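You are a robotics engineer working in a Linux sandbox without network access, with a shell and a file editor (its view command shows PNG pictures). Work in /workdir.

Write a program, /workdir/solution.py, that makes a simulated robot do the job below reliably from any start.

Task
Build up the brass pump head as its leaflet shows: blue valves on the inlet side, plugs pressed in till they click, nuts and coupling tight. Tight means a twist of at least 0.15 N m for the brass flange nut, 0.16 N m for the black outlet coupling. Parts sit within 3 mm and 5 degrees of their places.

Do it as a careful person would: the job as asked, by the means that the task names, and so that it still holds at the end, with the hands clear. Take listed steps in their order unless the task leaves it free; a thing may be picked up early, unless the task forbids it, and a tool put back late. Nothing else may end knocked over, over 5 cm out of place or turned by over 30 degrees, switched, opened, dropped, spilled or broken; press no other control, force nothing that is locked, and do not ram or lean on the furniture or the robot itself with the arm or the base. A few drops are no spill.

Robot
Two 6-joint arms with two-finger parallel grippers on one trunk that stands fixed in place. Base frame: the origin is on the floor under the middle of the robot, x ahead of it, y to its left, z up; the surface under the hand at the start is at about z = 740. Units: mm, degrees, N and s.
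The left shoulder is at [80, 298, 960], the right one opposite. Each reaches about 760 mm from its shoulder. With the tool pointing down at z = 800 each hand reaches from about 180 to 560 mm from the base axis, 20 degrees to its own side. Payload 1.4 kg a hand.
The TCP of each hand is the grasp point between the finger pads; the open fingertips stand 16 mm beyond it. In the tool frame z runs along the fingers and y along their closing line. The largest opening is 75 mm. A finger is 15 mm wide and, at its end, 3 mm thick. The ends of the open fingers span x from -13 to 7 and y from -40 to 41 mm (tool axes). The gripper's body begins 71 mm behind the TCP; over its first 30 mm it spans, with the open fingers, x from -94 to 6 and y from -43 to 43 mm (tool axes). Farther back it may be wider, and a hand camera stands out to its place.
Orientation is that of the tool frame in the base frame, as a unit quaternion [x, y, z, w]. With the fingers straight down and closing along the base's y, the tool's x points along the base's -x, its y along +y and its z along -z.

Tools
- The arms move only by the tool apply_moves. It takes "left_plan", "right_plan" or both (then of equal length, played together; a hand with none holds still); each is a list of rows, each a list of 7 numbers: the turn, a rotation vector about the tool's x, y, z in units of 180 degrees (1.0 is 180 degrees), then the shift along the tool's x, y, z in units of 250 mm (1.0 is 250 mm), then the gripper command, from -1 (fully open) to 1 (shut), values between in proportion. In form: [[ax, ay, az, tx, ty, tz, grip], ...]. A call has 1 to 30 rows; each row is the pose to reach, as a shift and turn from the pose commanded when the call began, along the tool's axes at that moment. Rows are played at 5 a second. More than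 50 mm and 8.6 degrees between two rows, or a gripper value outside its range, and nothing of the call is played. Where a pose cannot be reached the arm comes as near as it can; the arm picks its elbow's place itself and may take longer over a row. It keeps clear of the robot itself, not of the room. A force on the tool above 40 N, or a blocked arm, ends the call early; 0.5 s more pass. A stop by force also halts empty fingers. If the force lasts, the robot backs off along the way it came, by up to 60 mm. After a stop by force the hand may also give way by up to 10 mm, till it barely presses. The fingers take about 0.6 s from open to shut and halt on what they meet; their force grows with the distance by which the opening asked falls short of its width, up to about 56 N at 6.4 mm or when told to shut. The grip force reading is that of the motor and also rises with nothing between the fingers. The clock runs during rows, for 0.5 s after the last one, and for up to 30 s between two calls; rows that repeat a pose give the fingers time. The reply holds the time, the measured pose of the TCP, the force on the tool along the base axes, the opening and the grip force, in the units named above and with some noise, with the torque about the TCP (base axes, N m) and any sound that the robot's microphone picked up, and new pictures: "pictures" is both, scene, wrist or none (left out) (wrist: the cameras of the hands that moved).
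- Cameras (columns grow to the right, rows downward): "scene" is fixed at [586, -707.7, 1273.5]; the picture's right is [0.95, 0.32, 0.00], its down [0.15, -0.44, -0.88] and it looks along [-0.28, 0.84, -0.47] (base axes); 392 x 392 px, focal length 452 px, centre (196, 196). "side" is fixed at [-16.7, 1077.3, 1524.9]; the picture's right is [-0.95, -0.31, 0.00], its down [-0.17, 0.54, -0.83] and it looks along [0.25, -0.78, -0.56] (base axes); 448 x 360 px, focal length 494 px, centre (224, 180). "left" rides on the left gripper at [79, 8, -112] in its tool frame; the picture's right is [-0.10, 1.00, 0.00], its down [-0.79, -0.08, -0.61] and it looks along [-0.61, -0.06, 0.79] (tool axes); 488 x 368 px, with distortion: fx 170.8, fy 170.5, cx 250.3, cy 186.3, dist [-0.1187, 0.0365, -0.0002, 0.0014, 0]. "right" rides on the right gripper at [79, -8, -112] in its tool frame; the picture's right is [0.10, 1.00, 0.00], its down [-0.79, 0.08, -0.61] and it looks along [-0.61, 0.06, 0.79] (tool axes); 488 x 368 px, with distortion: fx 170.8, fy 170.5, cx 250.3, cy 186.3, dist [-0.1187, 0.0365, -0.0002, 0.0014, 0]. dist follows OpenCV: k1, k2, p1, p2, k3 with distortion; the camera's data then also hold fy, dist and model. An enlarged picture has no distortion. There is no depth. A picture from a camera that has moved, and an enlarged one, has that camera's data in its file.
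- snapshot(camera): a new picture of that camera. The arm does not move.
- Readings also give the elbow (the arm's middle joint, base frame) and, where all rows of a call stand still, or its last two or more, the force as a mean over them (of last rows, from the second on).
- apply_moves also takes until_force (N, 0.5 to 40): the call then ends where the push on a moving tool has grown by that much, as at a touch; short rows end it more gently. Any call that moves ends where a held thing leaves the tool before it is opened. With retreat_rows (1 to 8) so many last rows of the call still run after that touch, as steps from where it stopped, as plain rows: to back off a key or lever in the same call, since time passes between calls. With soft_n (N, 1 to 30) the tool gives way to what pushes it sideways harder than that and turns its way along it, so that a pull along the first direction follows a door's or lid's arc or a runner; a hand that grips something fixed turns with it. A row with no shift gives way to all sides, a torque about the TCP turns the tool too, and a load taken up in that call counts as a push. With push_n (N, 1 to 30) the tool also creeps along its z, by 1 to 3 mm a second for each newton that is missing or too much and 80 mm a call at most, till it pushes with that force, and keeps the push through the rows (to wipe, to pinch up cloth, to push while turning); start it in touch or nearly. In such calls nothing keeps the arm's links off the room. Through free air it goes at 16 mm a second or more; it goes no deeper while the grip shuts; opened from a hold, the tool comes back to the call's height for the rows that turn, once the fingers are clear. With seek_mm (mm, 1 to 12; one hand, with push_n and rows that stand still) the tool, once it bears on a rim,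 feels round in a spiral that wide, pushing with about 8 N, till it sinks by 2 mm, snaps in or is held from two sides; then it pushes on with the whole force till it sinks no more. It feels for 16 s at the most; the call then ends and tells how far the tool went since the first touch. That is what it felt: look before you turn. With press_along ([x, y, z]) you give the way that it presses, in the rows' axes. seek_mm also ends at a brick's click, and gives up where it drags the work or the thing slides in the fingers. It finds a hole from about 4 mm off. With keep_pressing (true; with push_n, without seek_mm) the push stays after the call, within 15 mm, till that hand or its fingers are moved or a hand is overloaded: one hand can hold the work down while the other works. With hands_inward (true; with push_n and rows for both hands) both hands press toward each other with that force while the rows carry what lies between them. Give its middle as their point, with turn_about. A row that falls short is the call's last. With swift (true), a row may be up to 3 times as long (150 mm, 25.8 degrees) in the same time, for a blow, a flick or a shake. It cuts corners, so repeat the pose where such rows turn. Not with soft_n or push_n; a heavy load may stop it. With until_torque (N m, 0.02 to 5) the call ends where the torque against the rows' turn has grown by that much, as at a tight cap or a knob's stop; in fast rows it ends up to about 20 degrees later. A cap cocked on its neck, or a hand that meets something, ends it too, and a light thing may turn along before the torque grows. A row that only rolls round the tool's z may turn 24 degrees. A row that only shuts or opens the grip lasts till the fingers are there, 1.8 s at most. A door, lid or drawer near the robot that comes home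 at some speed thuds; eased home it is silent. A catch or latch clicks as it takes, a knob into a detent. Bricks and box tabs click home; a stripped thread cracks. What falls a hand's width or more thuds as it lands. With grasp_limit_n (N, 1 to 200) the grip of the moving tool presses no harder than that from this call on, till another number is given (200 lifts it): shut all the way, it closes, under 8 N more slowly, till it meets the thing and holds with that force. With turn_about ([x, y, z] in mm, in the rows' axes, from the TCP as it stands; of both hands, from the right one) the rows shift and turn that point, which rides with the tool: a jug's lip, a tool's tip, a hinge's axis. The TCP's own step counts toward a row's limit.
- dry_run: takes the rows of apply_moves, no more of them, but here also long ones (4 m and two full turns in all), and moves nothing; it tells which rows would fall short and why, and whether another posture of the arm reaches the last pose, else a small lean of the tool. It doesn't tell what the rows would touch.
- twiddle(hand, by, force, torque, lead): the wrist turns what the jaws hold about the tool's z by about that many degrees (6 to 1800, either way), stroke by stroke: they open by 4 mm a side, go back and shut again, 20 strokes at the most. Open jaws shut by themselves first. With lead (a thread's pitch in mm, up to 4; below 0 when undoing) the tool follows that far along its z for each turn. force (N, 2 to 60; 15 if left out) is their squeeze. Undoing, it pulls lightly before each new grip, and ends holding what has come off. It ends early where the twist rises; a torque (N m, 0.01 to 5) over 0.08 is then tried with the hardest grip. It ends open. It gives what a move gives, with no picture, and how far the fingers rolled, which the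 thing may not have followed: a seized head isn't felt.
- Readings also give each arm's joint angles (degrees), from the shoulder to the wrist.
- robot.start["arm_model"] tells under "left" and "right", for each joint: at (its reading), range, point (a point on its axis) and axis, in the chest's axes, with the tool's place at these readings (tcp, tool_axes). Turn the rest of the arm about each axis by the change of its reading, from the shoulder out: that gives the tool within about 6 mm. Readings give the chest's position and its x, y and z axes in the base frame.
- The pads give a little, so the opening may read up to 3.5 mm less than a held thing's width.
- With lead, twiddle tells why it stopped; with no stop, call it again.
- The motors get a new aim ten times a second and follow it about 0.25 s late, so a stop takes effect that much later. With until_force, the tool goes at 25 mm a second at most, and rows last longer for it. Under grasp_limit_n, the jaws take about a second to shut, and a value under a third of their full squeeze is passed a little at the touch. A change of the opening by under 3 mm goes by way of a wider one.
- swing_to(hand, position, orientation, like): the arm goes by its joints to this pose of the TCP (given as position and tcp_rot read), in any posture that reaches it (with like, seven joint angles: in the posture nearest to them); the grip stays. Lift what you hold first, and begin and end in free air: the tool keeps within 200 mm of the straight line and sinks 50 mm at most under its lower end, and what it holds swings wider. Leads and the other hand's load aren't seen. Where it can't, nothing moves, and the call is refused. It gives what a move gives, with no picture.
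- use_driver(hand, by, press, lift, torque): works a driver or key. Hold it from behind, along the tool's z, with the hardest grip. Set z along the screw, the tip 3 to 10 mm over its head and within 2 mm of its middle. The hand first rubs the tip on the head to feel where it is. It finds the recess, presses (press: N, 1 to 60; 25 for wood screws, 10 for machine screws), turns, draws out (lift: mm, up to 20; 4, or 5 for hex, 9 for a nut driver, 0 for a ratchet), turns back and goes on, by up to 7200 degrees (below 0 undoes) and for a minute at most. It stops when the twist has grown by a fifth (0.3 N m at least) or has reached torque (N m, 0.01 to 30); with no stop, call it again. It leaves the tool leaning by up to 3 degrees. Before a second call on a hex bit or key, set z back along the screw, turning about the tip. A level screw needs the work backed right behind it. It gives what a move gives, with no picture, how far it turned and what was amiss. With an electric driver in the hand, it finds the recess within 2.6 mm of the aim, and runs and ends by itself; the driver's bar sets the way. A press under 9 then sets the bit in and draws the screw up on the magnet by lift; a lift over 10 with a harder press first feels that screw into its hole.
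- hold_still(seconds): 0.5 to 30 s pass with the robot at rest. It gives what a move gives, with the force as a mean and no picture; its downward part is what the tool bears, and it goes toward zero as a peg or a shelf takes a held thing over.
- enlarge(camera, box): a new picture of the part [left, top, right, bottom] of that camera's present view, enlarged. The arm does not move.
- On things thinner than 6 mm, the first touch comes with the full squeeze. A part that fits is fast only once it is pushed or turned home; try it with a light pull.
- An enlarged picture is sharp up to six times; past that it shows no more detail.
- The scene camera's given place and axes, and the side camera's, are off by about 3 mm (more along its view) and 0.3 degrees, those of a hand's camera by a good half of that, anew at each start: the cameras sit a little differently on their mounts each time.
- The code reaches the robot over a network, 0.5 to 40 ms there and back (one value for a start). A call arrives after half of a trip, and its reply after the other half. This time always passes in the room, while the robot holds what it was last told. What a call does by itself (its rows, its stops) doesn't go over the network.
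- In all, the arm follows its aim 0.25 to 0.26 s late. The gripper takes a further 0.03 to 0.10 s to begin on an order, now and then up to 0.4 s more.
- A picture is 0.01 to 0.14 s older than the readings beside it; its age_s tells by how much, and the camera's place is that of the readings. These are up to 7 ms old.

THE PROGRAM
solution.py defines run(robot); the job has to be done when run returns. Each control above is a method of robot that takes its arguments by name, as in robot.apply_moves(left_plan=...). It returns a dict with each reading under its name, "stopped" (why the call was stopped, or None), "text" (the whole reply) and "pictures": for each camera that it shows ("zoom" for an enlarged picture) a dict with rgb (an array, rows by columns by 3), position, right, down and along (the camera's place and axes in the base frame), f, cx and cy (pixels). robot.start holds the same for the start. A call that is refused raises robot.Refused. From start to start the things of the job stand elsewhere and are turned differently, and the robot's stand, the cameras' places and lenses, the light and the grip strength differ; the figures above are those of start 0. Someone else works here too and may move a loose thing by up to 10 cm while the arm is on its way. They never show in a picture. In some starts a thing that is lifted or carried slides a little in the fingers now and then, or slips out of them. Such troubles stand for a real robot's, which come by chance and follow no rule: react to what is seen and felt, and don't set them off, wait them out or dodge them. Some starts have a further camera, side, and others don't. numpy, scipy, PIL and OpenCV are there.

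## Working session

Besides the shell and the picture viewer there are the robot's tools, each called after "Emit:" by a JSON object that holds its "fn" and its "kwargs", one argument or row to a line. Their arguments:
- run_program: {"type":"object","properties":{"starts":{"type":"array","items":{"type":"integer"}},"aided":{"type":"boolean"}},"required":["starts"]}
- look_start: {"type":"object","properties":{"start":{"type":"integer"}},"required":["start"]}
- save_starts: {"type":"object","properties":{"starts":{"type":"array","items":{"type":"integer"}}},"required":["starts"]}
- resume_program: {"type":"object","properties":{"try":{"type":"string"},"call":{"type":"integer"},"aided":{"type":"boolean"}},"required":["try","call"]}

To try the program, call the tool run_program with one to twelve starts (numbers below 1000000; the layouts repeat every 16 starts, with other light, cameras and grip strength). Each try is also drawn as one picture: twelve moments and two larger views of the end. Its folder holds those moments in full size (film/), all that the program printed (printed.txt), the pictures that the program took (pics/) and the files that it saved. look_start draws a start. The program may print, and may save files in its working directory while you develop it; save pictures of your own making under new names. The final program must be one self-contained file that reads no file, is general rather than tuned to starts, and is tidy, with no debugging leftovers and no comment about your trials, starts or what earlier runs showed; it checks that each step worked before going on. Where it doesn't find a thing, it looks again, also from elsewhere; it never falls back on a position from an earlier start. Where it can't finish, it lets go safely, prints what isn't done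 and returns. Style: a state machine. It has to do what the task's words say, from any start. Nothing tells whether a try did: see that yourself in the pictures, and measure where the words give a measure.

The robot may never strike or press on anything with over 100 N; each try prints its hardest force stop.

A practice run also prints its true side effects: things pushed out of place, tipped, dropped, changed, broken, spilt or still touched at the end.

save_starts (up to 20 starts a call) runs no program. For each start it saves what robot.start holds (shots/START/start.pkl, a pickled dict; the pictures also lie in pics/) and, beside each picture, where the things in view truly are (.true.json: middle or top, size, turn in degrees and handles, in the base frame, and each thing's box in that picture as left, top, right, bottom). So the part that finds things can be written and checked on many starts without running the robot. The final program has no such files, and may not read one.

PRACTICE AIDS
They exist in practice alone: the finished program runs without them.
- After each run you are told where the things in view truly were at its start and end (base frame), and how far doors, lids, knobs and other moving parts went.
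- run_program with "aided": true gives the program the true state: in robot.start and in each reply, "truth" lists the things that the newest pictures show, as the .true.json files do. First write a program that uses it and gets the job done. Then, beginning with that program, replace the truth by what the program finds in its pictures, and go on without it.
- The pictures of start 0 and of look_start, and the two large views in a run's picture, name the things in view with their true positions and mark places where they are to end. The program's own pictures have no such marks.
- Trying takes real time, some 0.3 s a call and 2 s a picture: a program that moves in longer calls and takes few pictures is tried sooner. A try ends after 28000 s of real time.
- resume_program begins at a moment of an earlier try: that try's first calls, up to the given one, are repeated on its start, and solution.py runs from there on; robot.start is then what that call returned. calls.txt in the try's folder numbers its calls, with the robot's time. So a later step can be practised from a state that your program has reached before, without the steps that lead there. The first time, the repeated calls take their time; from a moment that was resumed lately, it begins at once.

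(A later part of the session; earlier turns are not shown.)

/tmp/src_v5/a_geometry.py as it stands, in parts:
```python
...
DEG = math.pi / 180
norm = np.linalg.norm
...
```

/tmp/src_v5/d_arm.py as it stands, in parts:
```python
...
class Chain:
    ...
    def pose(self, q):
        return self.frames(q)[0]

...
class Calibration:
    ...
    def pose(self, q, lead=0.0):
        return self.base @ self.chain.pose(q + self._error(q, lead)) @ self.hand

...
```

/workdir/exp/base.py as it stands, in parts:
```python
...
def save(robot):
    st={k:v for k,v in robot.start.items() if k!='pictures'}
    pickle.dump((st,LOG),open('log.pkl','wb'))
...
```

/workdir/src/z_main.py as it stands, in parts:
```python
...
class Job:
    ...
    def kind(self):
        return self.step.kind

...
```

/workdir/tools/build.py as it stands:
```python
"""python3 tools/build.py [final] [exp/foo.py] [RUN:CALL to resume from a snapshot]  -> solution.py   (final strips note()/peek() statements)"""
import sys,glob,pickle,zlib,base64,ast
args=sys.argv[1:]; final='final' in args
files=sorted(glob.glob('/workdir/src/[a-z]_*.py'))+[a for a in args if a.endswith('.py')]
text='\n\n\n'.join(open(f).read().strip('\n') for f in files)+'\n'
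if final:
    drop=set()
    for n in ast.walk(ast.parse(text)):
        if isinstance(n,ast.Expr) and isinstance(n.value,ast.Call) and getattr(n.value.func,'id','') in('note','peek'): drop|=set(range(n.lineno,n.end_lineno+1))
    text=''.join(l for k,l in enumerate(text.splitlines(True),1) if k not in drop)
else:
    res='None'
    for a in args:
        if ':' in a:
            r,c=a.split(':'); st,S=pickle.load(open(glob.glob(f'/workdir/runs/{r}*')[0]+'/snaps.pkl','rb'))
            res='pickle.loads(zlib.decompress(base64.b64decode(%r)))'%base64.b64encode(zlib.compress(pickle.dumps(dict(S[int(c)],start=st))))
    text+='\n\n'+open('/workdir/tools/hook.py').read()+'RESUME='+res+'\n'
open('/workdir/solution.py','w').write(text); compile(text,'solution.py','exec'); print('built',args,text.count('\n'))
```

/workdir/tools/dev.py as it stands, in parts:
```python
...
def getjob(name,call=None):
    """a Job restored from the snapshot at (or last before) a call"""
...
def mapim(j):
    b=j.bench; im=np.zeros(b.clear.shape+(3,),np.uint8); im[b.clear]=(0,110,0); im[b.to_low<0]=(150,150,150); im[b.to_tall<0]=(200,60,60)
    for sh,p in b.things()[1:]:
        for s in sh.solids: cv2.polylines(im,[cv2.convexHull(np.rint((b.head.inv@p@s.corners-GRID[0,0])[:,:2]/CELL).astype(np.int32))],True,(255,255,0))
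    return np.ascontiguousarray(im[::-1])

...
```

Emit:
{"fn": "run_program", "kwargs": {
  "starts": [96,81,82,84,85,86,87,104,89,90,91,92]
}}

```text
start 96: the program ran to its end; ended at 2243 s after 1548 calls; force stops 0; side effects: none; picture: runs/022_start96/film.png
truly, at the start (base frame, mm): blue check valve middle [298.0, 375.0, 755.0], turned 116.0 degrees; blue check valve middle [550.0, 158.0, 755.0], turned -54.0 degrees; blue check valve middle [528.0, 96.0, 755.0], turned 72.0 degrees; black valve cover middle [218.0, 23.0, 756.0], turned -99.0 degrees; red check valve middle [210.0, 282.0, 755.0], turned -57.0 degrees; red check valve middle [414.0, 281.0, 755.0], turned -163.0 degrees; red check valve middle [544.0, 247.0, 755.0], turned 145.0 degrees; black valve cover middle [280.0, 18.0, 756.0], turned -90.0 degrees; large jetter middle [313.0, -72.0, 748.0], turned 98.0 degrees; valve plug middle [222.0, 351.0, 750.0], turned 9.0 degrees; valve plug middle [431.0, 202.0, 750.0], turned -95.0 degrees; valve plug middle [355.0, 235.0, 750.0], turned -10.0 degrees; brass flange nut middle [311.0, -207.0, 747.0], turned 9.0 degrees; brass flange nut middle [285.0, -131.0, 747.0], turned 53.0 degrees; valve plug middle [241.0, 225.0, 750.0], turned -159.0 degrees; valve plug middle [374.0, 166.0, 750.0], turned -115.0 degrees
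truly, at the end (base frame, mm): blue check valve middle [378.0, 76.0, 789.0], turned 115.0 degrees; blue check valve middle [377.0, 32.0, 789.0], turned -70.0 degrees; blue check valve middle [378.0, -11.0, 789.0], turned 61.0 degrees; black valve cover middle [431.0, 33.0, 812.0], turned -90.0 degrees; red check valve middle [432.0, 75.0, 789.0], turned -149.0 degrees; red check valve middle [432.0, 32.0, 789.0], turned 167.0 degrees; red check valve middle [431.0, -11.0, 789.0], turned 130.0 degrees; black valve cover middle [377.0, 32.0, 812.0], turned -90.0 degrees; large jetter middle [405.0, -95.0, 811.0], turned -44.0 degrees; valve plug middle [432.0, 76.0, 798.0], turned -67.0 degrees; valve plug middle [378.0, 33.0, 798.0], turned -126.0 degrees; valve plug middle [378.0, 76.0, 798.0], turned -70.0 degrees; brass flange nut middle [432.0, 109.0, 823.0], turned -107.0 degrees; brass flange nut middle [378.0, -43.0, 823.0], turned 147.0 degrees; valve plug middle [432.0, -10.0, 798.0], turned -129.0 degrees; valve plug middle [378.0, -10.0, 798.0], turned -114.0 degrees
The pump head is built up.
calls 1548 sim 2243 real 3372 cpu 152

start 81: the program ran to its end; ended at 2041 s after 1209 calls; force stops 0; side effects: none; picture: runs/022_start81/film.png
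truly, at the start (base frame, mm): blue check valve middle [292.0, 180.0, 755.0], turned -65.0 degrees; blue check valve middle [507.0, 234.0, 755.0], turned 75.0 degrees; blue check valve middle [629.0, 142.0, 755.0], turned -62.0 degrees; black valve cover middle [288.0, 3.0, 752.0], turned -86.0 degrees; red check valve middle [557.0, 194.0, 755.0], turned 131.0 degrees; red check valve middle [622.0, 375.0, 755.0], turned -159.0 degrees; red check valve middle [390.0, 154.0, 755.0], turned -58.0 degrees; black valve cover middle [374.0, 16.0, 756.0], turned -82.0 degrees; large jetter middle [532.0, -195.0, 753.0], turned -74.0 degrees; valve plug middle [682.0, 302.0, 750.0], turned -109.0 degrees; valve plug middle [333.0, 248.0, 750.0], turned -141.0 degrees; valve plug middle [621.0, 42.0, 750.0], turned -143.0 degrees; brass flange nut middle [448.0, -194.0, 747.0], turned -160.0 degrees; brass flange nut middle [325.0, -132.0, 747.0], turned 69.0 degrees; valve plug middle [484.0, 348.0, 750.0], turned -165.0 degrees; valve plug middle [277.0, 344.0, 750.0], turned -129.0 degrees
truly, at the end (base frame, mm): blue check valve middle [478.0, 76.0, 789.0], turned -78.0 degrees; blue check valve middle [478.0, 32.0, 789.0], turned 43.0 degrees; blue check valve middle [478.0, -10.0, 789.0], turned -75.0 degrees; black valve cover middle [531.0, 33.0, 812.0], turned 90.0 degrees; red check valve middle [532.0, -10.0, 789.0], turned 117.0 degrees; red check valve middle [532.0, 76.0, 789.0], turned -172.0 degrees; red check valve middle [532.0, 32.0, 789.0], turned -75.0 degrees; black valve cover middle [478.0, 32.0, 812.0], turned -90.0 degrees; large jetter middle [505.0, -95.0, 811.0], turned -58.0 degrees; valve plug middle [532.0, -11.0, 798.0], turned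 -152.0 degrees; valve plug middle [478.0, 75.0, 798.0], turned 157.0 degrees; valve plug middle [478.0, -11.0, 798.0], turned -127.0 degrees; brass flange nut middle [532.0, -44.0, 823.0], turned 155.0 degrees; brass flange nut middle [478.0, 108.0, 823.0], turned 36.0 degrees; valve plug middle [532.0, 32.0, 798.0], turned 148.0 degrees; valve plug middle [532.0, 75.0, 798.0], turned 118.0 degrees
The pump head is built up.
calls 1209 sim 2041 real 2858 cpu 164

start 82: the program ran to its end; ended at 2261 s after 1542 calls; force stops 0; side effects: none; picture: runs/022_start82/film.png
truly, at the start (base frame, mm): blue check valve middle [466.0, 219.0, 755.0], turned 26.0 degrees; blue check valve middle [235.0, 285.0, 755.0], turned 135.0 degrees; blue check valve middle [378.0, 236.0, 755.0], turned -166.0 degrees; black valve cover middle [220.0, -32.0, 756.0], turned -90.0 degrees; red check valve middle [544.0, 24.0, 755.0], turned 118.0 degrees; red check valve middle [211.0, 171.0, 755.0], turned -149.0 degrees; red check valve middle [514.0, -23.0, 755.0], turned 34.0 degrees; black valve cover middle [280.0, -32.0, 756.0], turned -90.0 degrees; large jetter middle [373.0, -221.0, 753.0], turned -180.0 degrees; valve plug middle [447.0, 271.0, 750.0], turned -100.0 degrees; valve plug middle [519.0, -92.0, 750.0], turned -154.0 degrees; valve plug middle [177.0, 37.0, 750.0], turned 2.0 degrees; brass flange nut middle [314.0, -221.0, 747.0], turned -67.0 degrees; brass flange nut middle [259.0, -162.0, 747.0], turned 101.0 degrees; valve plug middle [440.0, 140.0, 750.0], turned 112.0 degrees; valve plug middle [219.0, 101.0, 750.0], turned -44.0 degrees
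truly, at the end (base frame, mm): blue check valve middle [378.0, -61.0, 789.0], turned -34.0 degrees; blue check valve middle [378.0, 26.0, 789.0], turned 121.0 degrees; blue check valve middle [377.0, -17.0, 789.0], turned 163.0 degrees; black valve cover middle [431.0, -18.0, 812.0], turned -90.0 degrees; red check valve middle [432.0, -17.0, 789.0], turned 103.0 degrees; red check valve middle [431.0, 26.0, 789.0], turned 122.0 degrees; red check valve middle [432.0, -61.0, 789.0], turned 7.0 degrees; black valve cover middle [377.0, -18.0, 812.0], turned -90.0 degrees; large jetter middle [405.0, -146.0, 811.0], turned 89.0 degrees; valve plug middle [432.0, 26.0, 798.0], turned -145.0 degrees; valve plug middle [378.0, -60.0, 798.0], turned -124.0 degrees; valve plug middle [432.0, -60.0, 798.0], turned -46.0 degrees; brass flange nut middle [378.0, 59.0, 823.0], turned 163.0 degrees; brass flange nut middle [378.0, -93.0, 823.0], turned -168.0 degrees; valve plug middle [378.0, -17.0, 798.0], turned 68.0 degrees; valve plug middle [378.0, 26.0, 798.0], turned -75.0 degrees
INSERT: the plug doesn't go in
The pump head is built up.
calls 1542 sim 2261 real 3275 cpu 169

start 84: the program ran to its end; ended at 2145 s after 1376 calls; force stops 0; side effects: none; picture: runs/022_start84/film.png
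truly, at the start (base frame, mm): blue check valve middle [376.0, 334.0, 755.0], turned -149.0 degrees; blue check valve middle [207.0, 160.0, 755.0], turned -144.0 degrees; blue check valve middle [589.0, 284.0, 755.0], turned 60.0 degrees; black valve cover middle [220.0, 18.0, 756.0], turned -90.0 degrees; red check valve middle [271.0, 162.0, 755.0], turned -116.0 degrees; red check valve middle [194.0, 291.0, 755.0], turned -104.0 degrees; red check valve middle [434.0, 362.0, 755.0], turned -175.0 degrees; black valve cover middle [288.0, 16.0, 756.0], turned -94.0 degrees; large jetter middle [276.0, -187.0, 753.0], turned -176.0 degrees; valve plug middle [288.0, 216.0, 750.0], turned -72.0 degrees; valve plug middle [351.0, 239.0, 750.0], turned 43.0 degrees; valve plug middle [450.0, 294.0, 750.0], turned -76.0 degrees; brass flange nut middle [542.0, -70.0, 747.0], turned 37.0 degrees; brass flange nut middle [274.0, -234.0, 747.0], turned -97.0 degrees; valve plug middle [470.0, 219.0, 750.0], turned 159.0 degrees; valve plug middle [502.0, -20.0, 750.0], turned -11.0 degrees
truly, at the end (base frame, mm): blue check valve middle [378.0, 33.0, 789.0], turned 121.0 degrees; blue check valve middle [378.0, -11.0, 789.0], turned -96.0 degrees; blue check valve middle [378.0, 76.0, 789.0], turned 45.0 degrees; black valve cover middle [431.0, 32.0, 812.0], turned -90.0 degrees; red check valve middle [432.0, -10.0, 789.0], turned -84.0 degrees; red check valve middle [432.0, 76.0, 789.0], turned 77.0 degrees; red check valve middle [432.0, 33.0, 789.0], turned 133.0 degrees; black valve cover middle [377.0, 32.0, 812.0], turned -90.0 degrees; large jetter middle [405.0, -95.0, 811.0], turned -161.0 degrees; valve plug middle [432.0, 33.0, 798.0], turned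 -88.0 degrees; valve plug middle [378.0, 76.0, 798.0], turned 13.0 degrees; valve plug middle [432.0, 76.0, 798.0], turned -134.0 degrees; brass flange nut middle [378.0, 109.0, 823.0], turned -8.0 degrees; brass flange nut middle [432.0, -43.0, 823.0], turned -58.0 degrees; valve plug middle [432.0, -10.0, 798.0], turned 103.0 degrees; valve plug middle [378.0, -10.0, 798.0], turned 21.0 degrees
GRASP: the fingers didn't close on the blue valve
The pump head is built up.
calls 1376 sim 2145 real 3016 cpu 143

start 85: the program ran to its end; ended at 2115 s after 1384 calls; force stops 0; side effects: none; picture: runs/022_start85/film.png
truly, at the start (base frame, mm): blue check valve middle [391.0, 308.0, 755.0], turned -175.0 degrees; blue check valve middle [227.0, 122.0, 755.0], turned -75.0 degrees; blue check valve middle [529.0, 56.0, 755.0], turned 144.0 degrees; black valve cover middle [218.0, -38.0, 756.0], turned -95.0 degrees; red check valve middle [495.0, 170.0, 755.0], turned 64.0 degrees; red check valve middle [283.0, 328.0, 755.0], turned -72.0 degrees; red check valve middle [365.0, 177.0, 755.0], turned -161.0 degrees; black valve cover middle [287.0, -27.0, 756.0], turned -95.0 degrees; large jetter middle [539.0, -140.0, 753.0], turned -23.0 degrees; valve plug middle [429.0, 199.0, 750.0], turned -124.0 degrees; valve plug middle [319.0, 268.0, 750.0], turned 64.0 degrees; valve plug middle [283.0, 209.0, 750.0], turned 75.0 degrees; brass flange nut middle [522.0, -16.0, 747.0], turned -165.0 degrees; brass flange nut middle [512.0, -88.0, 747.0], turned -161.0 degrees; valve plug middle [454.0, 253.0, 750.0], turned -92.0 degrees; valve plug middle [277.0, 119.0, 750.0], turned -170.0 degrees
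truly, at the end (base frame, mm): blue check valve middle [378.0, 26.0, 789.0], turned -173.0 degrees; blue check valve middle [377.0, -17.0, 789.0], turned -45.0 degrees; blue check valve middle [378.0, -61.0, 789.0], turned 125.0 degrees; black valve cover middle [432.0, -18.0, 812.0], turned -90.0 degrees; red check valve middle [432.0, -60.0, 789.0], turned 35.0 degrees; red check valve middle [432.0, 26.0, 789.0], turned -163.0 degrees; red check valve middle [432.0, -17.0, 789.0], turned 170.0 degrees; black valve cover middle [377.0, -18.0, 812.0], turned -90.0 degrees; large jetter middle [406.0, -145.0, 811.0], turned -49.0 degrees; valve plug middle [378.0, -17.0, 798.0], turned 176.0 degrees; valve plug middle [432.0, -17.0, 798.0], turned 49.0 degrees; valve plug middle [378.0, 26.0, 798.0], turned 60.0 degrees; brass flange nut middle [378.0, 59.0, 823.0], turned 45.0 degrees; brass flange nut middle [378.0, -93.0, 823.0], turned -114.0 degrees; valve plug middle [432.0, -60.0, 798.0], turned -153.0 degrees; valve plug middle [378.0, -60.0, 798.0], turned -97.0 degrees
The pump head is built up.
calls 1384 sim 2115 real 3207 cpu 144

start 86: the program ran to its end; ended at 2263 s after 1513 calls; force stops 0; side effects: none; picture: runs/022_start86/film.png
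truly, at the start (base frame, mm): blue check valve middle [414.0, 183.0, 755.0], turned -119.0 degrees; blue check valve middle [347.0, 183.0, 755.0], turned 83.0 degrees; blue check valve middle [386.0, 120.0, 755.0], turned -56.0 degrees; black valve cover middle [269.0, -36.0, 756.0], turned -81.0 degrees; red check valve middle [308.0, 263.0, 755.0], turned -134.0 degrees; red check valve middle [284.0, 190.0, 755.0], turned -130.0 degrees; red check valve middle [261.0, 271.0, 755.0], turned -122.0 degrees; black valve cover middle [331.0, -34.0, 756.0], turned -87.0 degrees; large jetter middle [353.0, -239.0, 753.0], turned -149.0 degrees; valve plug middle [411.0, 273.0, 750.0], turned 92.0 degrees; valve plug middle [560.0, 321.0, 750.0], turned 7.0 degrees; valve plug middle [326.0, 100.0, 750.0], turned -109.0 degrees; brass flange nut middle [288.0, -170.0, 747.0], turned -110.0 degrees; brass flange nut middle [494.0, -224.0, 747.0], turned -29.0 degrees; valve plug middle [474.0, 290.0, 750.0], turned 100.0 degrees; valve plug middle [528.0, 134.0, 750.0], turned 21.0 degrees
truly, at the end (base frame, mm): blue check valve middle [428.0, -17.0, 789.0], turned -149.0 degrees; blue check valve middle [428.0, 26.0, 789.0], turned 54.0 degrees; blue check valve middle [428.0, -60.0, 789.0], turned -74.0 degrees; black valve cover middle [481.0, -18.0, 812.0], turned -90.0 degrees; red check valve middle [482.0, -17.0, 789.0], turned -118.0 degrees; red check valve middle [482.0, -60.0, 789.0], turned -172.0 degrees; red check valve middle [482.0, 26.0, 789.0], turned 148.0 degrees; black valve cover middle [427.0, -18.0, 812.0], turned -90.0 degrees; large jetter middle [455.0, -146.0, 811.0], turned -150.0 degrees; valve plug middle [482.0, -60.0, 798.0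], turned 31.0 degrees; valve plug middle [482.0, 26.0, 798.0], turned -67.0 degrees; valve plug middle [428.0, -17.0, 798.0], turned -123.0 degrees; brass flange nut middle [482.0, 59.0, 823.0], turned -158.0 degrees; brass flange nut middle [482.0, -93.0, 823.0], turned 29.0 degrees; valve plug middle [482.0, -17.0, 798.0], turned 55.0 degrees; valve plug middle [428.0, 26.0, 798.0], turned -24.0 degrees
GRASP: the fingers didn't close on the nut
INSERT: the nut doesn't go in
The pump head is built up.
calls 1513 sim 2263 real 3360 cpu 162

start 87: the program ran to its end; ended at 2773 s after 1753 calls; force stops 0; side effects: none; picture: runs/022_start87/film.png
truly, at the start (base frame, mm): blue check valve middle [465.0, 192.0, 755.0], turned -1.0 degrees; blue check valve middle [436.0, 54.0, 755.0], turned 158.0 degrees; blue check valve middle [506.0, 110.0, 755.0], turned -76.0 degrees; black valve cover middle [380.0, -72.0, 756.0], turned -90.0 degrees; red check valve middle [340.0, 156.0, 755.0], turned 157.0 degrees; red check valve middle [642.0, 131.0, 755.0], turned 77.0 degrees; red check valve middle [321.0, -150.0, 755.0], turned 13.0 degrees; black valve cover middle [430.0, -82.0, 756.0], turned -90.0 degrees; large jetter middle [360.0, -325.0, 753.0], turned -178.0 degrees; valve plug middle [431.0, 103.0, 750.0], turned -130.0 degrees; valve plug middle [691.0, 15.0, 750.0], turned 86.0 degrees; valve plug middle [364.0, 68.0, 750.0], turned 61.0 degrees; brass flange nut middle [584.0, -280.0, 747.0], turned 48.0 degrees; brass flange nut middle [679.0, -183.0, 747.0], turned 23.0 degrees; valve plug middle [688.0, 234.0, 750.0], turned 63.0 degrees; valve plug middle [396.0, 176.0, 750.0], turned 43.0 degrees
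truly, at the end (base frame, mm): blue check valve middle [528.0, -25.0, 789.0], turned -32.0 degrees; blue check valve middle [528.0, -111.0, 789.0], turned 133.0 degrees; blue check valve middle [528.0, -67.0, 789.0], turned -92.0 degrees; black valve cover middle [581.0, -68.0, 812.0], turned -90.0 degrees; red check valve middle [582.0, -24.0, 789.0], turned 110.0 degrees; red check valve middle [582.0, -67.0, 789.0], turned 59.0 degrees; red check valve middle [582.0, -111.0, 789.0], turned 7.0 degrees; black valve cover middle [527.0, -68.0, 812.0], turned 90.0 degrees; large jetter middle [556.0, -195.0, 811.0], turned -164.0 degrees; valve plug middle [528.0, -67.0, 798.0], turned -148.0 degrees; valve plug middle [528.0, -110.0, 798.0], turned 64.0 degrees; valve plug middle [528.0, -24.0, 798.0], turned 59.0 degrees; brass flange nut middle [528.0, -143.0, 823.0], turned 15.0 degrees; brass flange nut middle [528.0, 9.0, 823.0], turned -36.0 degrees; valve plug middle [582.0, -24.0, 798.0], turned 7.0 degrees; valve plug middle [582.0, -67.0, 798.0], turned 28.0 degrees
APPROACH: the red valve doesn't lie as it did
INSERT: the left arm was stopped: stopped in row 3 (left hand): the arm was blocked; the commanded pose is now the measured one
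INSERT: the left arm was stopped: stopped in row 3 (left hand): the arm was blocked; the commanded pose is now the measured one
INSERT: the plug doesn't go in
INSERT: the left arm was stopped: stopped in row 3 (left hand): the arm was blocked; the commanded pose is now the measured one
INSERT: the left arm was stopped: stopped in row 3 (left hand): the arm was blocked; the commanded pose is now the measured one
INSERT: the plug doesn't go in
The pump head is built up.
calls 1753 sim 2772 real 3888 cpu 222

start 104: the program ran to its end; ended at 1627 s after 1117 calls; force stops 0; side effects: none; picture: runs/022_start104/film.png
truly, at the start (base frame, mm): blue check valve middle [315.0, -8.0, 755.0], turned 14.0 degrees; blue check valve middle [316.0, 265.0, 755.0], turned -114.0 degrees; blue check valve middle [356.0, -47.0, 755.0], turned 11.0 degrees; black valve cover middle [426.0, -44.0, 756.0], turned -45.0 degrees; red check valve middle [545.0, 351.0, 755.0], turned -156.0 degrees; red check valve middle [486.0, 368.0, 755.0], turned 133.0 degrees; red check valve middle [520.0, 298.0, 755.0], turned -172.0 degrees; black valve cover middle [470.0, 1.0, 756.0], turned -45.0 degrees; large jetter middle [612.0, -115.0, 753.0], turned 167.0 degrees; valve plug middle [386.0, 227.0, 750.0], turned 11.0 degrees; valve plug middle [351.0, 354.0, 750.0], turned -72.0 degrees; valve plug middle [412.0, 343.0, 750.0], turned -145.0 degrees; brass flange nut middle [660.0, -215.0, 747.0], turned 41.0 degrees; brass flange nut middle [503.0, -154.0, 747.0], turned 20.0 degrees; valve plug middle [377.0, 88.0, 750.0], turned -105.0 degrees; valve plug middle [266.0, 167.0, 750.0], turned -139.0 degrees
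truly, at the end (base frame, mm): blue check valve middle [527.0, 78.0, 789.0], turned 30.0 degrees; blue check valve middle [496.0, 109.0, 789.0], turned -113.0 degrees; blue check valve middle [557.0, 47.0, 789.0], turned 43.0 degrees; black valve cover middle [566.0, 117.0, 812.0], turned -45.0 degrees; red check valve middle [565.0, 116.0, 789.0], turned -174.0 degrees; red check valve middle [535.0, 147.0, 789.0], turned 88.0 degrees; red check valve middle [596.0, 87.0, 789.0], turned 155.0 degrees; black valve cover middle [527.0, 78.0, 812.0], turned -45.0 degrees; large jetter middle [612.0, -115.0, 753.0], turned 167.0 degrees; valve plug middle [497.0, 109.0, 798.0], turned -4.0 degrees; valve plug middle [535.0, 147.0, 798.0], turned -103.0 degrees; valve plug middle [596.0, 86.0, 798.0], turned -174.0 degrees; brass flange nut middle [619.0, 63.0, 823.0], turned -91.0 degrees; brass flange nut middle [581.0, 24.0, 823.0], turned 30.0 degrees; valve plug middle [558.0, 48.0, 798.0], turned -104.0 degrees; valve plug middle [565.0, 116.0, 798.0], turned -79.0 degrees
APPROACH: the red valve doesn't lie as it did
CARRY: the left arm was stopped: stopped in row 1 (left hand): the held thing left the tool; the commanded pose is now the measured one
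No nut can be taken.
No nut can be taken.
No nut can be taken.
No nut can be taken.
Not done: 2 x nut
Not done: 1 x jetter
Not done: 1 x coupling
calls 1117 sim 1627 real 2233 cpu 164

start 89: the program ran to its end; ended at 2203 s after 1441 calls; force stops 0; side effects: none; picture: runs/022_start89/film.png
truly, at the start (base frame, mm): blue check valve middle [532.0, 166.0, 755.0], turned -62.0 degrees; blue check valve middle [524.0, 29.0, 755.0], turned -133.0 degrees; blue check valve middle [542.0, 84.0, 755.0], turned 57.0 degrees; black valve cover middle [205.0, -82.0, 752.0], turned -86.0 degrees; red check valve middle [299.0, 172.0, 755.0], turned 12.0 degrees; red check valve middle [277.0, 360.0, 755.0], turned 80.0 degrees; red check valve middle [191.0, 347.0, 755.0], turned 73.0 degrees; black valve cover middle [296.0, 18.0, 756.0], turned -87.0 degrees; large jetter middle [348.0, -152.0, 753.0], turned -60.0 degrees; valve plug middle [522.0, 245.0, 750.0], turned -11.0 degrees; valve plug middle [381.0, 267.0, 750.0], turned 145.0 degrees; valve plug middle [422.0, 368.0, 750.0], turned -49.0 degrees; brass flange nut middle [282.0, -200.0, 747.0], turned 23.0 degrees; brass flange nut middle [486.0, -241.0, 747.0], turned 175.0 degrees; valve plug middle [223.0, 122.0, 750.0], turned -21.0 degrees; valve plug middle [214.0, 185.0, 750.0], turned 67.0 degrees
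truly, at the end (base frame, mm): blue check valve middle [377.0, 76.0, 789.0], turned -88.0 degrees; blue check valve middle [378.0, -10.0, 789.0], turned -162.0 degrees; blue check valve middle [377.0, 33.0, 789.0], turned 34.0 degrees; black valve cover middle [431.0, 33.0, 812.0], turned -90.0 degrees; red check valve middle [432.0, -10.0, 789.0], turned 31.0 degrees; red check valve middle [432.0, 32.0, 789.0], turned 12.0 degrees; red check valve middle [432.0, 76.0, 789.0], turned -34.0 degrees; black valve cover middle [377.0, 32.0, 812.0], turned -90.0 degrees; large jetter middle [405.0, -96.0, 811.0], turned -75.0 degrees; valve plug middle [432.0, -10.0, 798.0], turned -75.0 degrees; valve plug middle [378.0, 75.0, 798.0], turned 113.0 degrees; valve plug middle [432.0, 75.0, 798.0], turned -168.0 degrees; brass flange nut middle [378.0, -44.0, 823.0], turned 45.0 degrees; brass flange nut middle [378.0, 108.0, 823.0], turned 157.0 degrees; valve plug middle [378.0, 33.0, 798.0], turned -65.0 degrees; valve plug middle [432.0, 33.0, 798.0], turned 141.0 degrees
APPROACH: the red valve doesn't lie as it did
SCREW: the left arm was stopped: stopped in row 7 (left hand): the held thing left the tool; the commanded pose is now the measured one
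The pump head is built up.
calls 1441 sim 2203 real 3163 cpu 168

start 90: the program ran to its end; ended at 1994 s after 1209 calls; force stops 0; side effects: none; picture: runs/022_start90/film.png
truly, at the start (base frame, mm): blue check valve middle [269.0, 255.0, 755.0], turned -7.0 degrees; blue check valve middle [544.0, 381.0, 755.0], turned 26.0 degrees; blue check valve middle [656.0, 217.0, 755.0], turned 6.0 degrees; black valve cover middle [291.0, 13.0, 753.0], turned -85.0 degrees; red check valve middle [430.0, 242.0, 755.0], turned -42.0 degrees; red check valve middle [511.0, 210.0, 755.0], turned 159.0 degrees; red check valve middle [402.0, 298.0, 755.0], turned 55.0 degrees; black valve cover middle [390.0, -1.0, 756.0], turned -86.0 degrees; large jetter middle [385.0, -151.0, 753.0], turned -103.0 degrees; valve plug middle [599.0, 193.0, 750.0], turned -76.0 degrees; valve plug middle [620.0, 126.0, 750.0], turned -110.0 degrees; valve plug middle [521.0, 324.0, 750.0], turned 7.0 degrees; brass flange nut middle [590.0, -261.0, 747.0], turned -47.0 degrees; brass flange nut middle [332.0, -214.0, 747.0], turned -59.0 degrees; valve plug middle [676.0, 388.0, 750.0], turned 129.0 degrees; valve plug middle [469.0, 333.0, 750.0], turned 156.0 degrees
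truly, at the end (base frame, mm): blue check valve middle [478.0, 33.0, 789.0], turned -28.0 degrees; blue check valve middle [478.0, -10.0, 789.0], turned -29.0 degrees; black valve cover middle [531.0, 33.0, 812.0], turned 90.0 degrees; red check valve middle [532.0, 32.0, 789.0], turned -58.0 degrees; red check valve middle [532.0, -10.0, 789.0], turned 143.0 degrees; red check valve middle [532.0, 76.0, 789.0], turned 25.0 degrees; black valve cover middle [478.0, 32.0, 812.0], turned -90.0 degrees; large jetter middle [505.0, -96.0, 811.0], turned -119.0 degrees; valve plug middle [478.0, 75.0, 798.0], turned -121.0 degrees; valve plug middle [478.0, -10.0, 798.0], turned -116.0 degrees; valve plug middle [532.0, -10.0, 798.0], turned -45.0 degrees; brass flange nut middle [532.0, -44.0, 823.0], turned -30.0 degrees; brass flange nut middle [532.0, 108.0, 823.0], turned -96.0 degrees; valve plug middle [532.0, 75.0, 798.0], turned 33.0 degrees; valve plug middle [532.0, 32.0, 798.0], turned 111.0 degrees; valve plug middle [478.0, 33.0, 798.0], turned -11.0 degrees
APPROACH: the blue valve doesn't lie as it did
The pump head is built up.
calls 1209 sim 1994 real 2903 cpu 160

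start 91: the program ran to its end; ended at 1999 s after 1213 calls; force stops 0; side effects: none; picture: runs/022_start91/film.png
truly, at the start (base frame, mm): blue check valve middle [471.0, 196.0, 755.0], turned 129.0 degrees; blue check valve middle [394.0, 317.0, 755.0], turned 69.0 degrees; blue check valve middle [373.0, 78.0, 755.0], turned -28.0 degrees; black valve cover middle [320.0, -32.0, 756.0], turned -90.0 degrees; red check valve middle [271.0, -32.0, 755.0], turned -7.0 degrees; red check valve middle [323.0, 109.0, 755.0], turned -21.0 degrees; red check valve middle [610.0, 21.0, 755.0], turned -161.0 degrees; black valve cover middle [378.0, -56.0, 756.0], turned -91.0 degrees; large jetter middle [270.0, -295.0, 753.0], turned -121.0 degrees; valve plug middle [568.0, 145.0, 750.0], turned -100.0 degrees; valve plug middle [292.0, 246.0, 750.0], turned -122.0 degrees; valve plug middle [376.0, 140.0, 750.0], turned -112.0 degrees; brass flange nut middle [388.0, -241.0, 747.0], turned -72.0 degrees; brass flange nut middle [277.0, -163.0, 747.0], turned 85.0 degrees; valve plug middle [514.0, 357.0, 750.0], turned 164.0 degrees; valve plug middle [417.0, 267.0, 750.0], turned -7.0 degrees
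truly, at the end (base frame, mm): blue check valve middle [478.0, -18.0, 789.0], turned 115.0 degrees; blue check valve middle [477.0, 26.0, 789.0], turned 41.0 degrees; blue check valve middle [478.0, -60.0, 789.0], turned -58.0 degrees; black valve cover middle [531.0, -18.0, 812.0], turned -90.0 degrees; red check valve middle [531.0, 25.0, 789.0], turned -36.0 degrees; red check valve middle [532.0, -18.0, 789.0], turned -47.0 degrees; red check valve middle [532.0, -60.0, 789.0], turned -174.0 degrees; black valve cover middle [477.0, -17.0, 812.0], turned -90.0 degrees; large jetter middle [505.0, -146.0, 811.0], turned -2.0 degrees; valve plug middle [478.0, -60.0, 798.0], turned -113.0 degrees; valve plug middle [532.0, -17.0, 798.0], turned -151.0 degrees; valve plug middle [478.0, -17.0, 798.0], turned -115.0 degrees; brass flange nut middle [478.0, -93.0, 823.0], turned -101.0 degrees; brass flange nut middle [478.0, 59.0, 823.0], turned -7.0 degrees; valve plug middle [532.0, 26.0, 798.0], turned 103.0 degrees; valve plug middle [478.0, 26.0, 798.0], turned -65.0 degrees
The pump head is built up.
calls 1213 sim 1999 real 2863 cpu 164

start 92: the program ran to its end; ended at 2179 s after 1445 calls; force stops 0; side effects: none; picture: runs/022_start92/film.png
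truly, at the start (base frame, mm): blue check valve middle [488.0, 357.0, 755.0], turned -152.0 degrees; blue check valve middle [272.0, 191.0, 755.0], turned 48.0 degrees; blue check valve middle [324.0, 363.0, 755.0], turned 128.0 degrees; black valve cover middle [173.0, 48.0, 744.0], turned -91.0 degrees; red check valve middle [573.0, 415.0, 755.0], turned 171.0 degrees; red check valve middle [343.0, 230.0, 755.0], turned 78.0 degrees; red check valve middle [238.0, 418.0, 755.0], turned -170.0 degrees; black valve cover middle [286.0, 55.0, 756.0], turned -94.0 degrees; large jetter middle [386.0, -124.0, 753.0], turned -58.0 degrees; valve plug middle [296.0, 260.0, 750.0], turned 94.0 degrees; valve plug middle [221.0, 204.0, 750.0], turned 77.0 degrees; valve plug middle [174.0, 289.0, 750.0], turned 23.0 degrees; brass flange nut middle [506.0, 27.0, 747.0], turned 66.0 degrees; brass flange nut middle [276.0, -238.0, 747.0], turned 136.0 degrees; valve plug middle [634.0, 281.0, 750.0], turned 33.0 degrees; valve plug middle [510.0, 88.0, 750.0], turned 138.0 degrees
truly, at the end (base frame, mm): blue check valve middle [377.0, 126.0, 789.0], turned 163.0 degrees; blue check valve middle [378.0, 40.0, 789.0], turned 35.0 degrees; blue check valve middle [378.0, 83.0, 789.0], turned 68.0 degrees; black valve cover middle [431.0, 82.0, 812.0], turned -90.0 degrees; red check valve middle [432.0, 83.0, 789.0], turned 127.0 degrees; red check valve middle [431.0, 39.0, 789.0], turned 63.0 degrees; red check valve middle [431.0, 125.0, 789.0], turned -164.0 degrees; black valve cover middle [378.0, 82.0, 812.0], turned -90.0 degrees; large jetter middle [405.0, -46.0, 811.0], turned -43.0 degrees; valve plug middle [378.0, 125.0, 798.0], turned 35.0 degrees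; valve plug middle [432.0, 39.0, 798.0], turned -178.0 degrees; valve plug middle [432.0, 125.0, 798.0], turned 115.0 degrees; brass flange nut middle [378.0, 6.0, 823.0], turned 75.0 degrees; brass flange nut middle [432.0, 159.0, 823.0], turned 156.0 degrees; valve plug middle [432.0, 83.0, 798.0], turned 6.0 degrees; valve plug middle [378.0, 39.0, 798.0], turned 92.0 degrees
GRASP: the fingers didn't close on the plug
The pump head is built up.
calls 1445 sim 2179 real 3214 cpu 156
```

```bash
cd /workdir && cp -r src /tmp/src_v6 && python3 tools/build.py final && cp solution.py /tmp/solution_v6_final.py && for s in 96 81 82 84 85 86 87 104 89 90 91 92; do echo -n "$s: "; grep -B1 "  tight " runs/022_start$s/notes.txt | grep -v "^--" | awk '$3=="TW"{w=$6;t=$7;l=$5} $3=="tight"{printf "%s %d p%s l%s w%s t%s | ",substr($4,1,1),$5,$6,l,w,t}'; echo; done
```

```text
built ['final'] 2052
96: F 2152 p0.03 l3.00 w18.00 t0.08 | T 2303 p0.00 l6.00 w18.00 t0.55 | T 2058 p0.35 l6.00 w18.00 t0.54 | F 2299 p0.00 l6.00 w18.20 t0.52 | T 2303 p0.00 l5.00 w18.20 t0.55 | F 1724 p0.00 l6.00 w20.60 t0.18 | F 1902 p0.00 l6.00 w20.60 t0.34 | T 2062 p0.00 l6.00 w20.90 t0.68 | F 367 p1.98 l6.00 w34.10 t0.10 | F 546 p1.23 l6.00 w34.10 t0.13 | F 724 p0.49 l6.00 w34.10 t0.15 | F 904 p0.00 l6.00 w34.30 t0.10 | F 1086 p0.00 l6.00 w34.30 t0.12 | F 1265 p0.00 l6.00 w34.30 t0.14 | T 1437 p0.00 l6.00 w34.30 t0.74 | 
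81: T 2228 p0.00 l6.00 w18.10 t0.57 | F 2105 p0.19 l3.50 w18.20 t0.26 | T 2162 p0.00 l4.50 w18.10 t0.61 | F 2170 p0.00 l5.00 w17.90 t0.10 | T 2222 p0.00 l6.00 w17.90 t0.57 | T 2156 p0.01 l3.00 w18.20 t0.58 | T 1427 p0.05 l3.00 w34.40 t0.54 | 
82: F 515 p5.71 l6.00 w18.60 t0.05 | F 1416 p2.58 l6.00 w18.20 t0.11 | F 1953 p0.72 l6.00 w18.60 t0.12 | T 2281 p0.00 l6.00 w18.20 t0.55 | T 2057 p0.36 l6.00 w17.90 t0.55 | T 2221 p0.00 l6.00 w17.90 t0.55 | T 2159 p0.00 l4.00 w17.90 t0.53 | F 364 p4.48 l6.00 w35.30 t0.11 | F 541 p3.74 l6.00 w35.30 t0.13 | F 724 p2.98 l6.00 w35.00 t0.13 | F 904 p2.23 l6.00 w35.00 t0.10 | F 1083 p1.48 l6.00 w34.60 t0.12 | T 1424 p0.06 l6.00 w34.20 t0.90 | 
84: F 2154 p0.02 l3.00 w18.00 t0.09 | T 2226 p0.00 l6.00 w18.60 t0.53 | T 2157 p0.01 l4.00 w18.00 t0.53 | T 2275 p0.00 l6.00 w18.00 t0.54 | T 2084 p0.26 l6.00 w18.00 t0.54 | F 364 p4.48 l6.00 w34.70 t0.19 | F 906 p2.22 l6.00 w34.40 t0.12 | F 1086 p1.47 l6.00 w34.40 t0.15 | F 1264 p0.73 l6.00 w34.40 t0.12 | F 1442 p0.00 l6.00 w34.40 t0.39 | T 1445 p0.00 l6.00 w34.10 t0.87 | 
85: F 873 p4.47 l6.00 w18.60 t0.06 | T 2263 p0.00 l6.00 w20.90 t0.61 | T 2076 p0.29 l6.00 w19.80 t0.54 | T 2242 p0.00 l6.00 w20.90 t0.69 | F 2138 p0.07 l6.00 w17.90 t0.29 | T 2162 p0.00 l5.00 w18.20 t0.61 | F 543 p3.74 l6.00 w34.60 t0.08 | F 721 p2.99 l6.00 w34.60 t0.10 | F 903 p2.23 l6.00 w34.60 t0.12 | F 1083 p1.48 l6.00 w35.00 t0.04 | F 1261 p0.74 l6.00 w35.00 t0.08 | T 1434 p0.02 l6.00 w34.60 t0.59 | 
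86: T 2279 p0.00 l6.00 w17.80 t0.55 | T 2060 p0.35 l5.50 w18.30 t0.54 | T 2230 p0.00 l6.00 w18.00 t0.53 | T 2161 p0.00 l4.50 w17.80 t0.56 | F 176 p5.27 l6.00 w35.20 t0.14 | F 355 p4.52 l6.00 w35.20 t0.09 | F 533 p3.78 l6.00 w34.80 t0.11 | F 712 p3.03 l6.00 w34.50 t0.10 | F 891 p2.29 l6.00 w34.50 t0.09 | F 1070 p1.54 l6.00 w34.50 t0.09 | F 1251 p0.79 l6.00 w34.50 t0.10 | T 1427 p0.05 l6.00 w34.30 t0.77 | 
87: F 2164 p0.00 l w t | T 2228 p0.00 l w t | F 2127 p0.11 l w t | T 2158 p0.00 l w t | F 2183 p0.00 l w t | T 2215 p0.00 l w t | T 2176 p0.00 l w t | F 1438 p0.01 l w t | T 1443 p0.00 l w t | 
104: T 2235 p0.00 l6.00 w17.80 t0.58 | F 2067 p0.32 l3.50 w17.80 t0.30 | T 2160 p0.00 l4.00 w17.80 t0.66 | 
89: F 1609 p1.91 l6.00 w18.50 t0.05 | T 2227 p0.00 l6.00 w18.00 t0.55 | T 2158 p0.01 l4.50 w18.00 t0.61 | T 2204 p0.00 l6.00 w18.00 t0.55 | T 2209 p2.24 l5.00 w18.20 t0.54 | T 2212 p2.24 l5.00 w18.20 t0.54 | T 2215 p2.23 l5.00 w18.20 t0.56 | T 2159 p0.00 l4.50 w18.00 t0.62 | F 360 p2.01 l6.00 w34.80 t0.10 | F 537 p1.27 l6.00 w34.30 t0.08 | F 899 p0.00 l6.00 w34.30 t0.08 | F 1077 p0.00 l6.00 w34.60 t0.07 | F 1257 p0.00 l6.00 w34.60 t0.05 | F 1437 p0.00 l6.00 w34.60 t0.33 | T 1447 p0.00 l6.00 w34.30 t0.77 | 
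90: T 2228 p0.00 l6.00 w18.10 t0.57 | F 2104 p0.19 l6.00 w18.10 t0.23 | T 2158 p0.00 l4.00 w18.10 t0.57 | T 2228 p0.00 l6.00 w18.10 t0.54 | F 2102 p0.20 l3.50 w17.80 t0.23 | T 2159 p0.00 l4.00 w17.80 t0.71 | F 1446 p0.00 l5.50 w34.00 t0.45 | T 1446 p0.00 l3.50 w34.00 t0.64 | 
91: T 2260 p0.00 l6.00 w17.90 t0.53 | T 2065 p0.33 l4.50 w18.20 t0.57 | F 2237 p0.00 l6.00 w17.90 t0.15 | T 2289 p0.00 l6.00 w17.70 t0.53 | T 2058 p0.35 l6.00 w17.90 t0.53 | T 1436 p0.02 l3.50 w35.10 t0.60 | 
92: F 894 p4.39 l6.00 w18.50 t0.08 | F 1070 p3.78 l6.00 w18.50 t0.08 | T 2239 p0.00 l6.00 w18.50 t0.55 | F 2127 p0.11 l6.00 w18.00 t0.20 | T 2161 p0.00 l4.50 w18.20 t0.57 | T 2229 p0.00 l6.00 w18.20 t0.54 | F 2159 p0.00 l3.50 w18.20 t0.31 | T 2161 p0.00 l4.00 w18.20 t0.58 | F 545 p3.73 l6.00 w34.50 t0.10 | F 724 p2.98 l6.00 w34.50 t0.08 | F 904 p2.23 l6.00 w34.50 t0.08 | F 1084 p1.48 l6.00 w34.50 t0.13 | F 1264 p0.73 l6.00 w34.50 t0.09 | T 1434 p0.02 l6.00 w34.50 t0.60 | 
```

View /workdir/runs/022_start96/film.png

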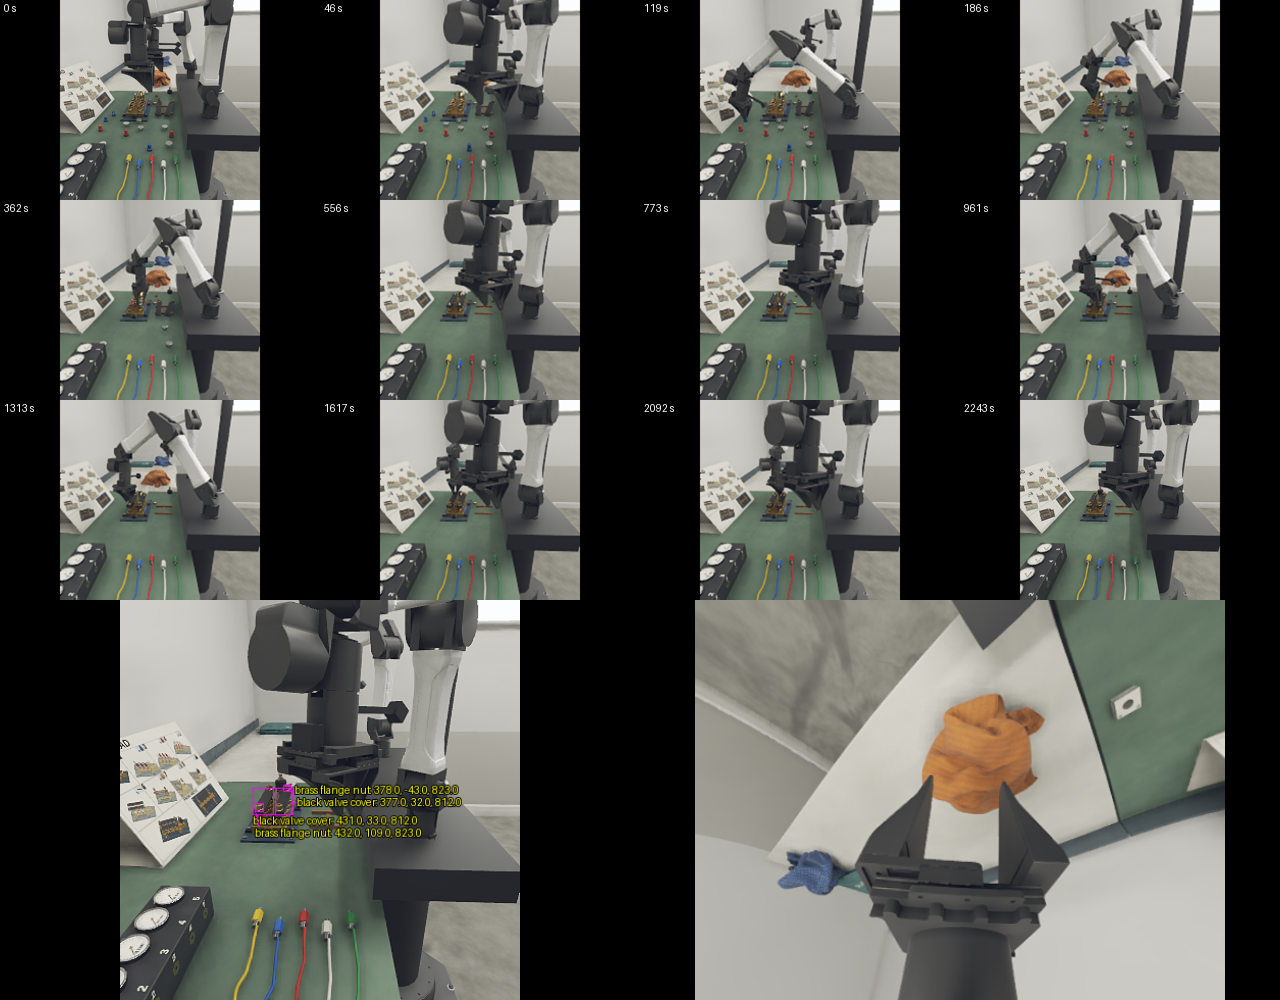

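```bash
cd /workdir && tail -32 runs/022_start104/notes.txt | cut -c1-150; grep -n "identify nut" runs/022_start104/notes.txt | head; cat > /tmp/d4.py <<'E'
from dev import *
j=getjob('022_start104',1200)
for p in j.bench.parts: print(p.kind.name,p.middle,p.pose.tilt/DEG,p.score,[norm((p.middle-a.chain.foot)[:2]) for a in j.arms])
print([a.chain.foot for a in j.arms])
Image.fromarray(mapim(j)).resize((800,1000)).save('view/a.png')
E
./py /tmp/d4.py
```

```text
[984 1473s]   stroke 30 False 1766.00 [1.5 -0.7 0.] 18.00 [0.02 0.05 0.12]
[988 1477s]   seated 0.78 161 [0.13 0.08 1.17]
[989 1479s]   start [0.3 -0.1 0.6] 18.00
[990 1481s]   stroke 31 False 1826.55 [1.3 -0.9 0.1] 18.00 [0.01 -0.01 0.12]
[994 1487s]   start [0.9 0.1 1.1] 18.10
[995 1490s]   stroke 32 False 1886.54 [1.9 -1.1 0.7] 18.00 [-0.01 -0.01 0.08]
[999 1496s]   start [0.8 0.3 1.4] 18.00
[1000 1498s]   stroke 33 False 1946.61 [1.7 -1.1 0.8] 18.00 [0.04 -0.02 0.12]
[1005 1504s]   start [1.4 0.4 1.8] 17.80
[1006 1506s]   stroke 34 False 1985.70 [2.1 -1. 1.7] 17.80 [0.04 -0.03 0.09]
[1008 1509s] CHOOSE nut (27.0, 76.0)
[1008 1509s]   plan None
[1008 1509s]   plan None
[1008 1509s] SURVEY
[1044 1545s]   parts [0, 0, 0, 0, 1, 1, 1] [544.49 100.94 740.]
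[1044 1545s] CHOOSE nut (27.0, 76.0)
[1044 1545s]   plan None
[1044 1545s]   plan None
[1044 1545s] SURVEY
[1052 1552s]   identify plug 0.50 [742.9 -106.3 753.2] tilt 81 heading -131
[1080 1584s]   identify red valve 0.53 [172.6 297.5 751.2] tilt 90 heading -42
[1082 1584s]   parts [0, 0, 0, 0, 1, 1, 1] [544.49 100.94 740.]
[1082 1584s] CHOOSE nut (27.0, 76.0)
[1082 1584s]   plan None
[1082 1584s]   plan None
[1082 1584s] SURVEY
[1114 1619s]   identify coupling 0.53 [750.4 -126. 755.7] tilt 97 heading -33
[1114 1619s]   parts [0, 0, 0, 0, 1, 1, 1] [544.49 100.94 740.]
[1114 1619s] CHOOSE nut (27.0, 76.0)
[1114 1619s]   plan None
[1114 1619s]   plan None
[1114 1619s] FINISH
373:[429 564s]   identify nut 0.71 [502.8 -148.9 746.8] tilt 0 heading 20
469:[640 888s]   identify nut 0.80 [698.3 -148.4 747.1] tilt 0 heading -8
571:[807 1189s]   identify nut 0.81 [666.2 -208. 747.] tilt 0 heading -19
nut [721.63 -25.85 746.9 ] 0.007384192222614459 0.7360983683484028 [np.float64(737.5148666773043), np.float64(716.178969376007)]
coupling [ 534.08 -199.47  765.  ] 0.16768663613887344 0.6720670869509546 [np.float64(688.6416338968767), np.float64(484.6220711061666)]
jetter [ 611.19 -110.83  753.  ] 0.0006241908706687934 0.8106883533188882 [np.float64(687.4570929207158), np.float64(582.7493393702326)]
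[array([ 60., 300., 960.]), array([  60., -300.,  960.])]
```

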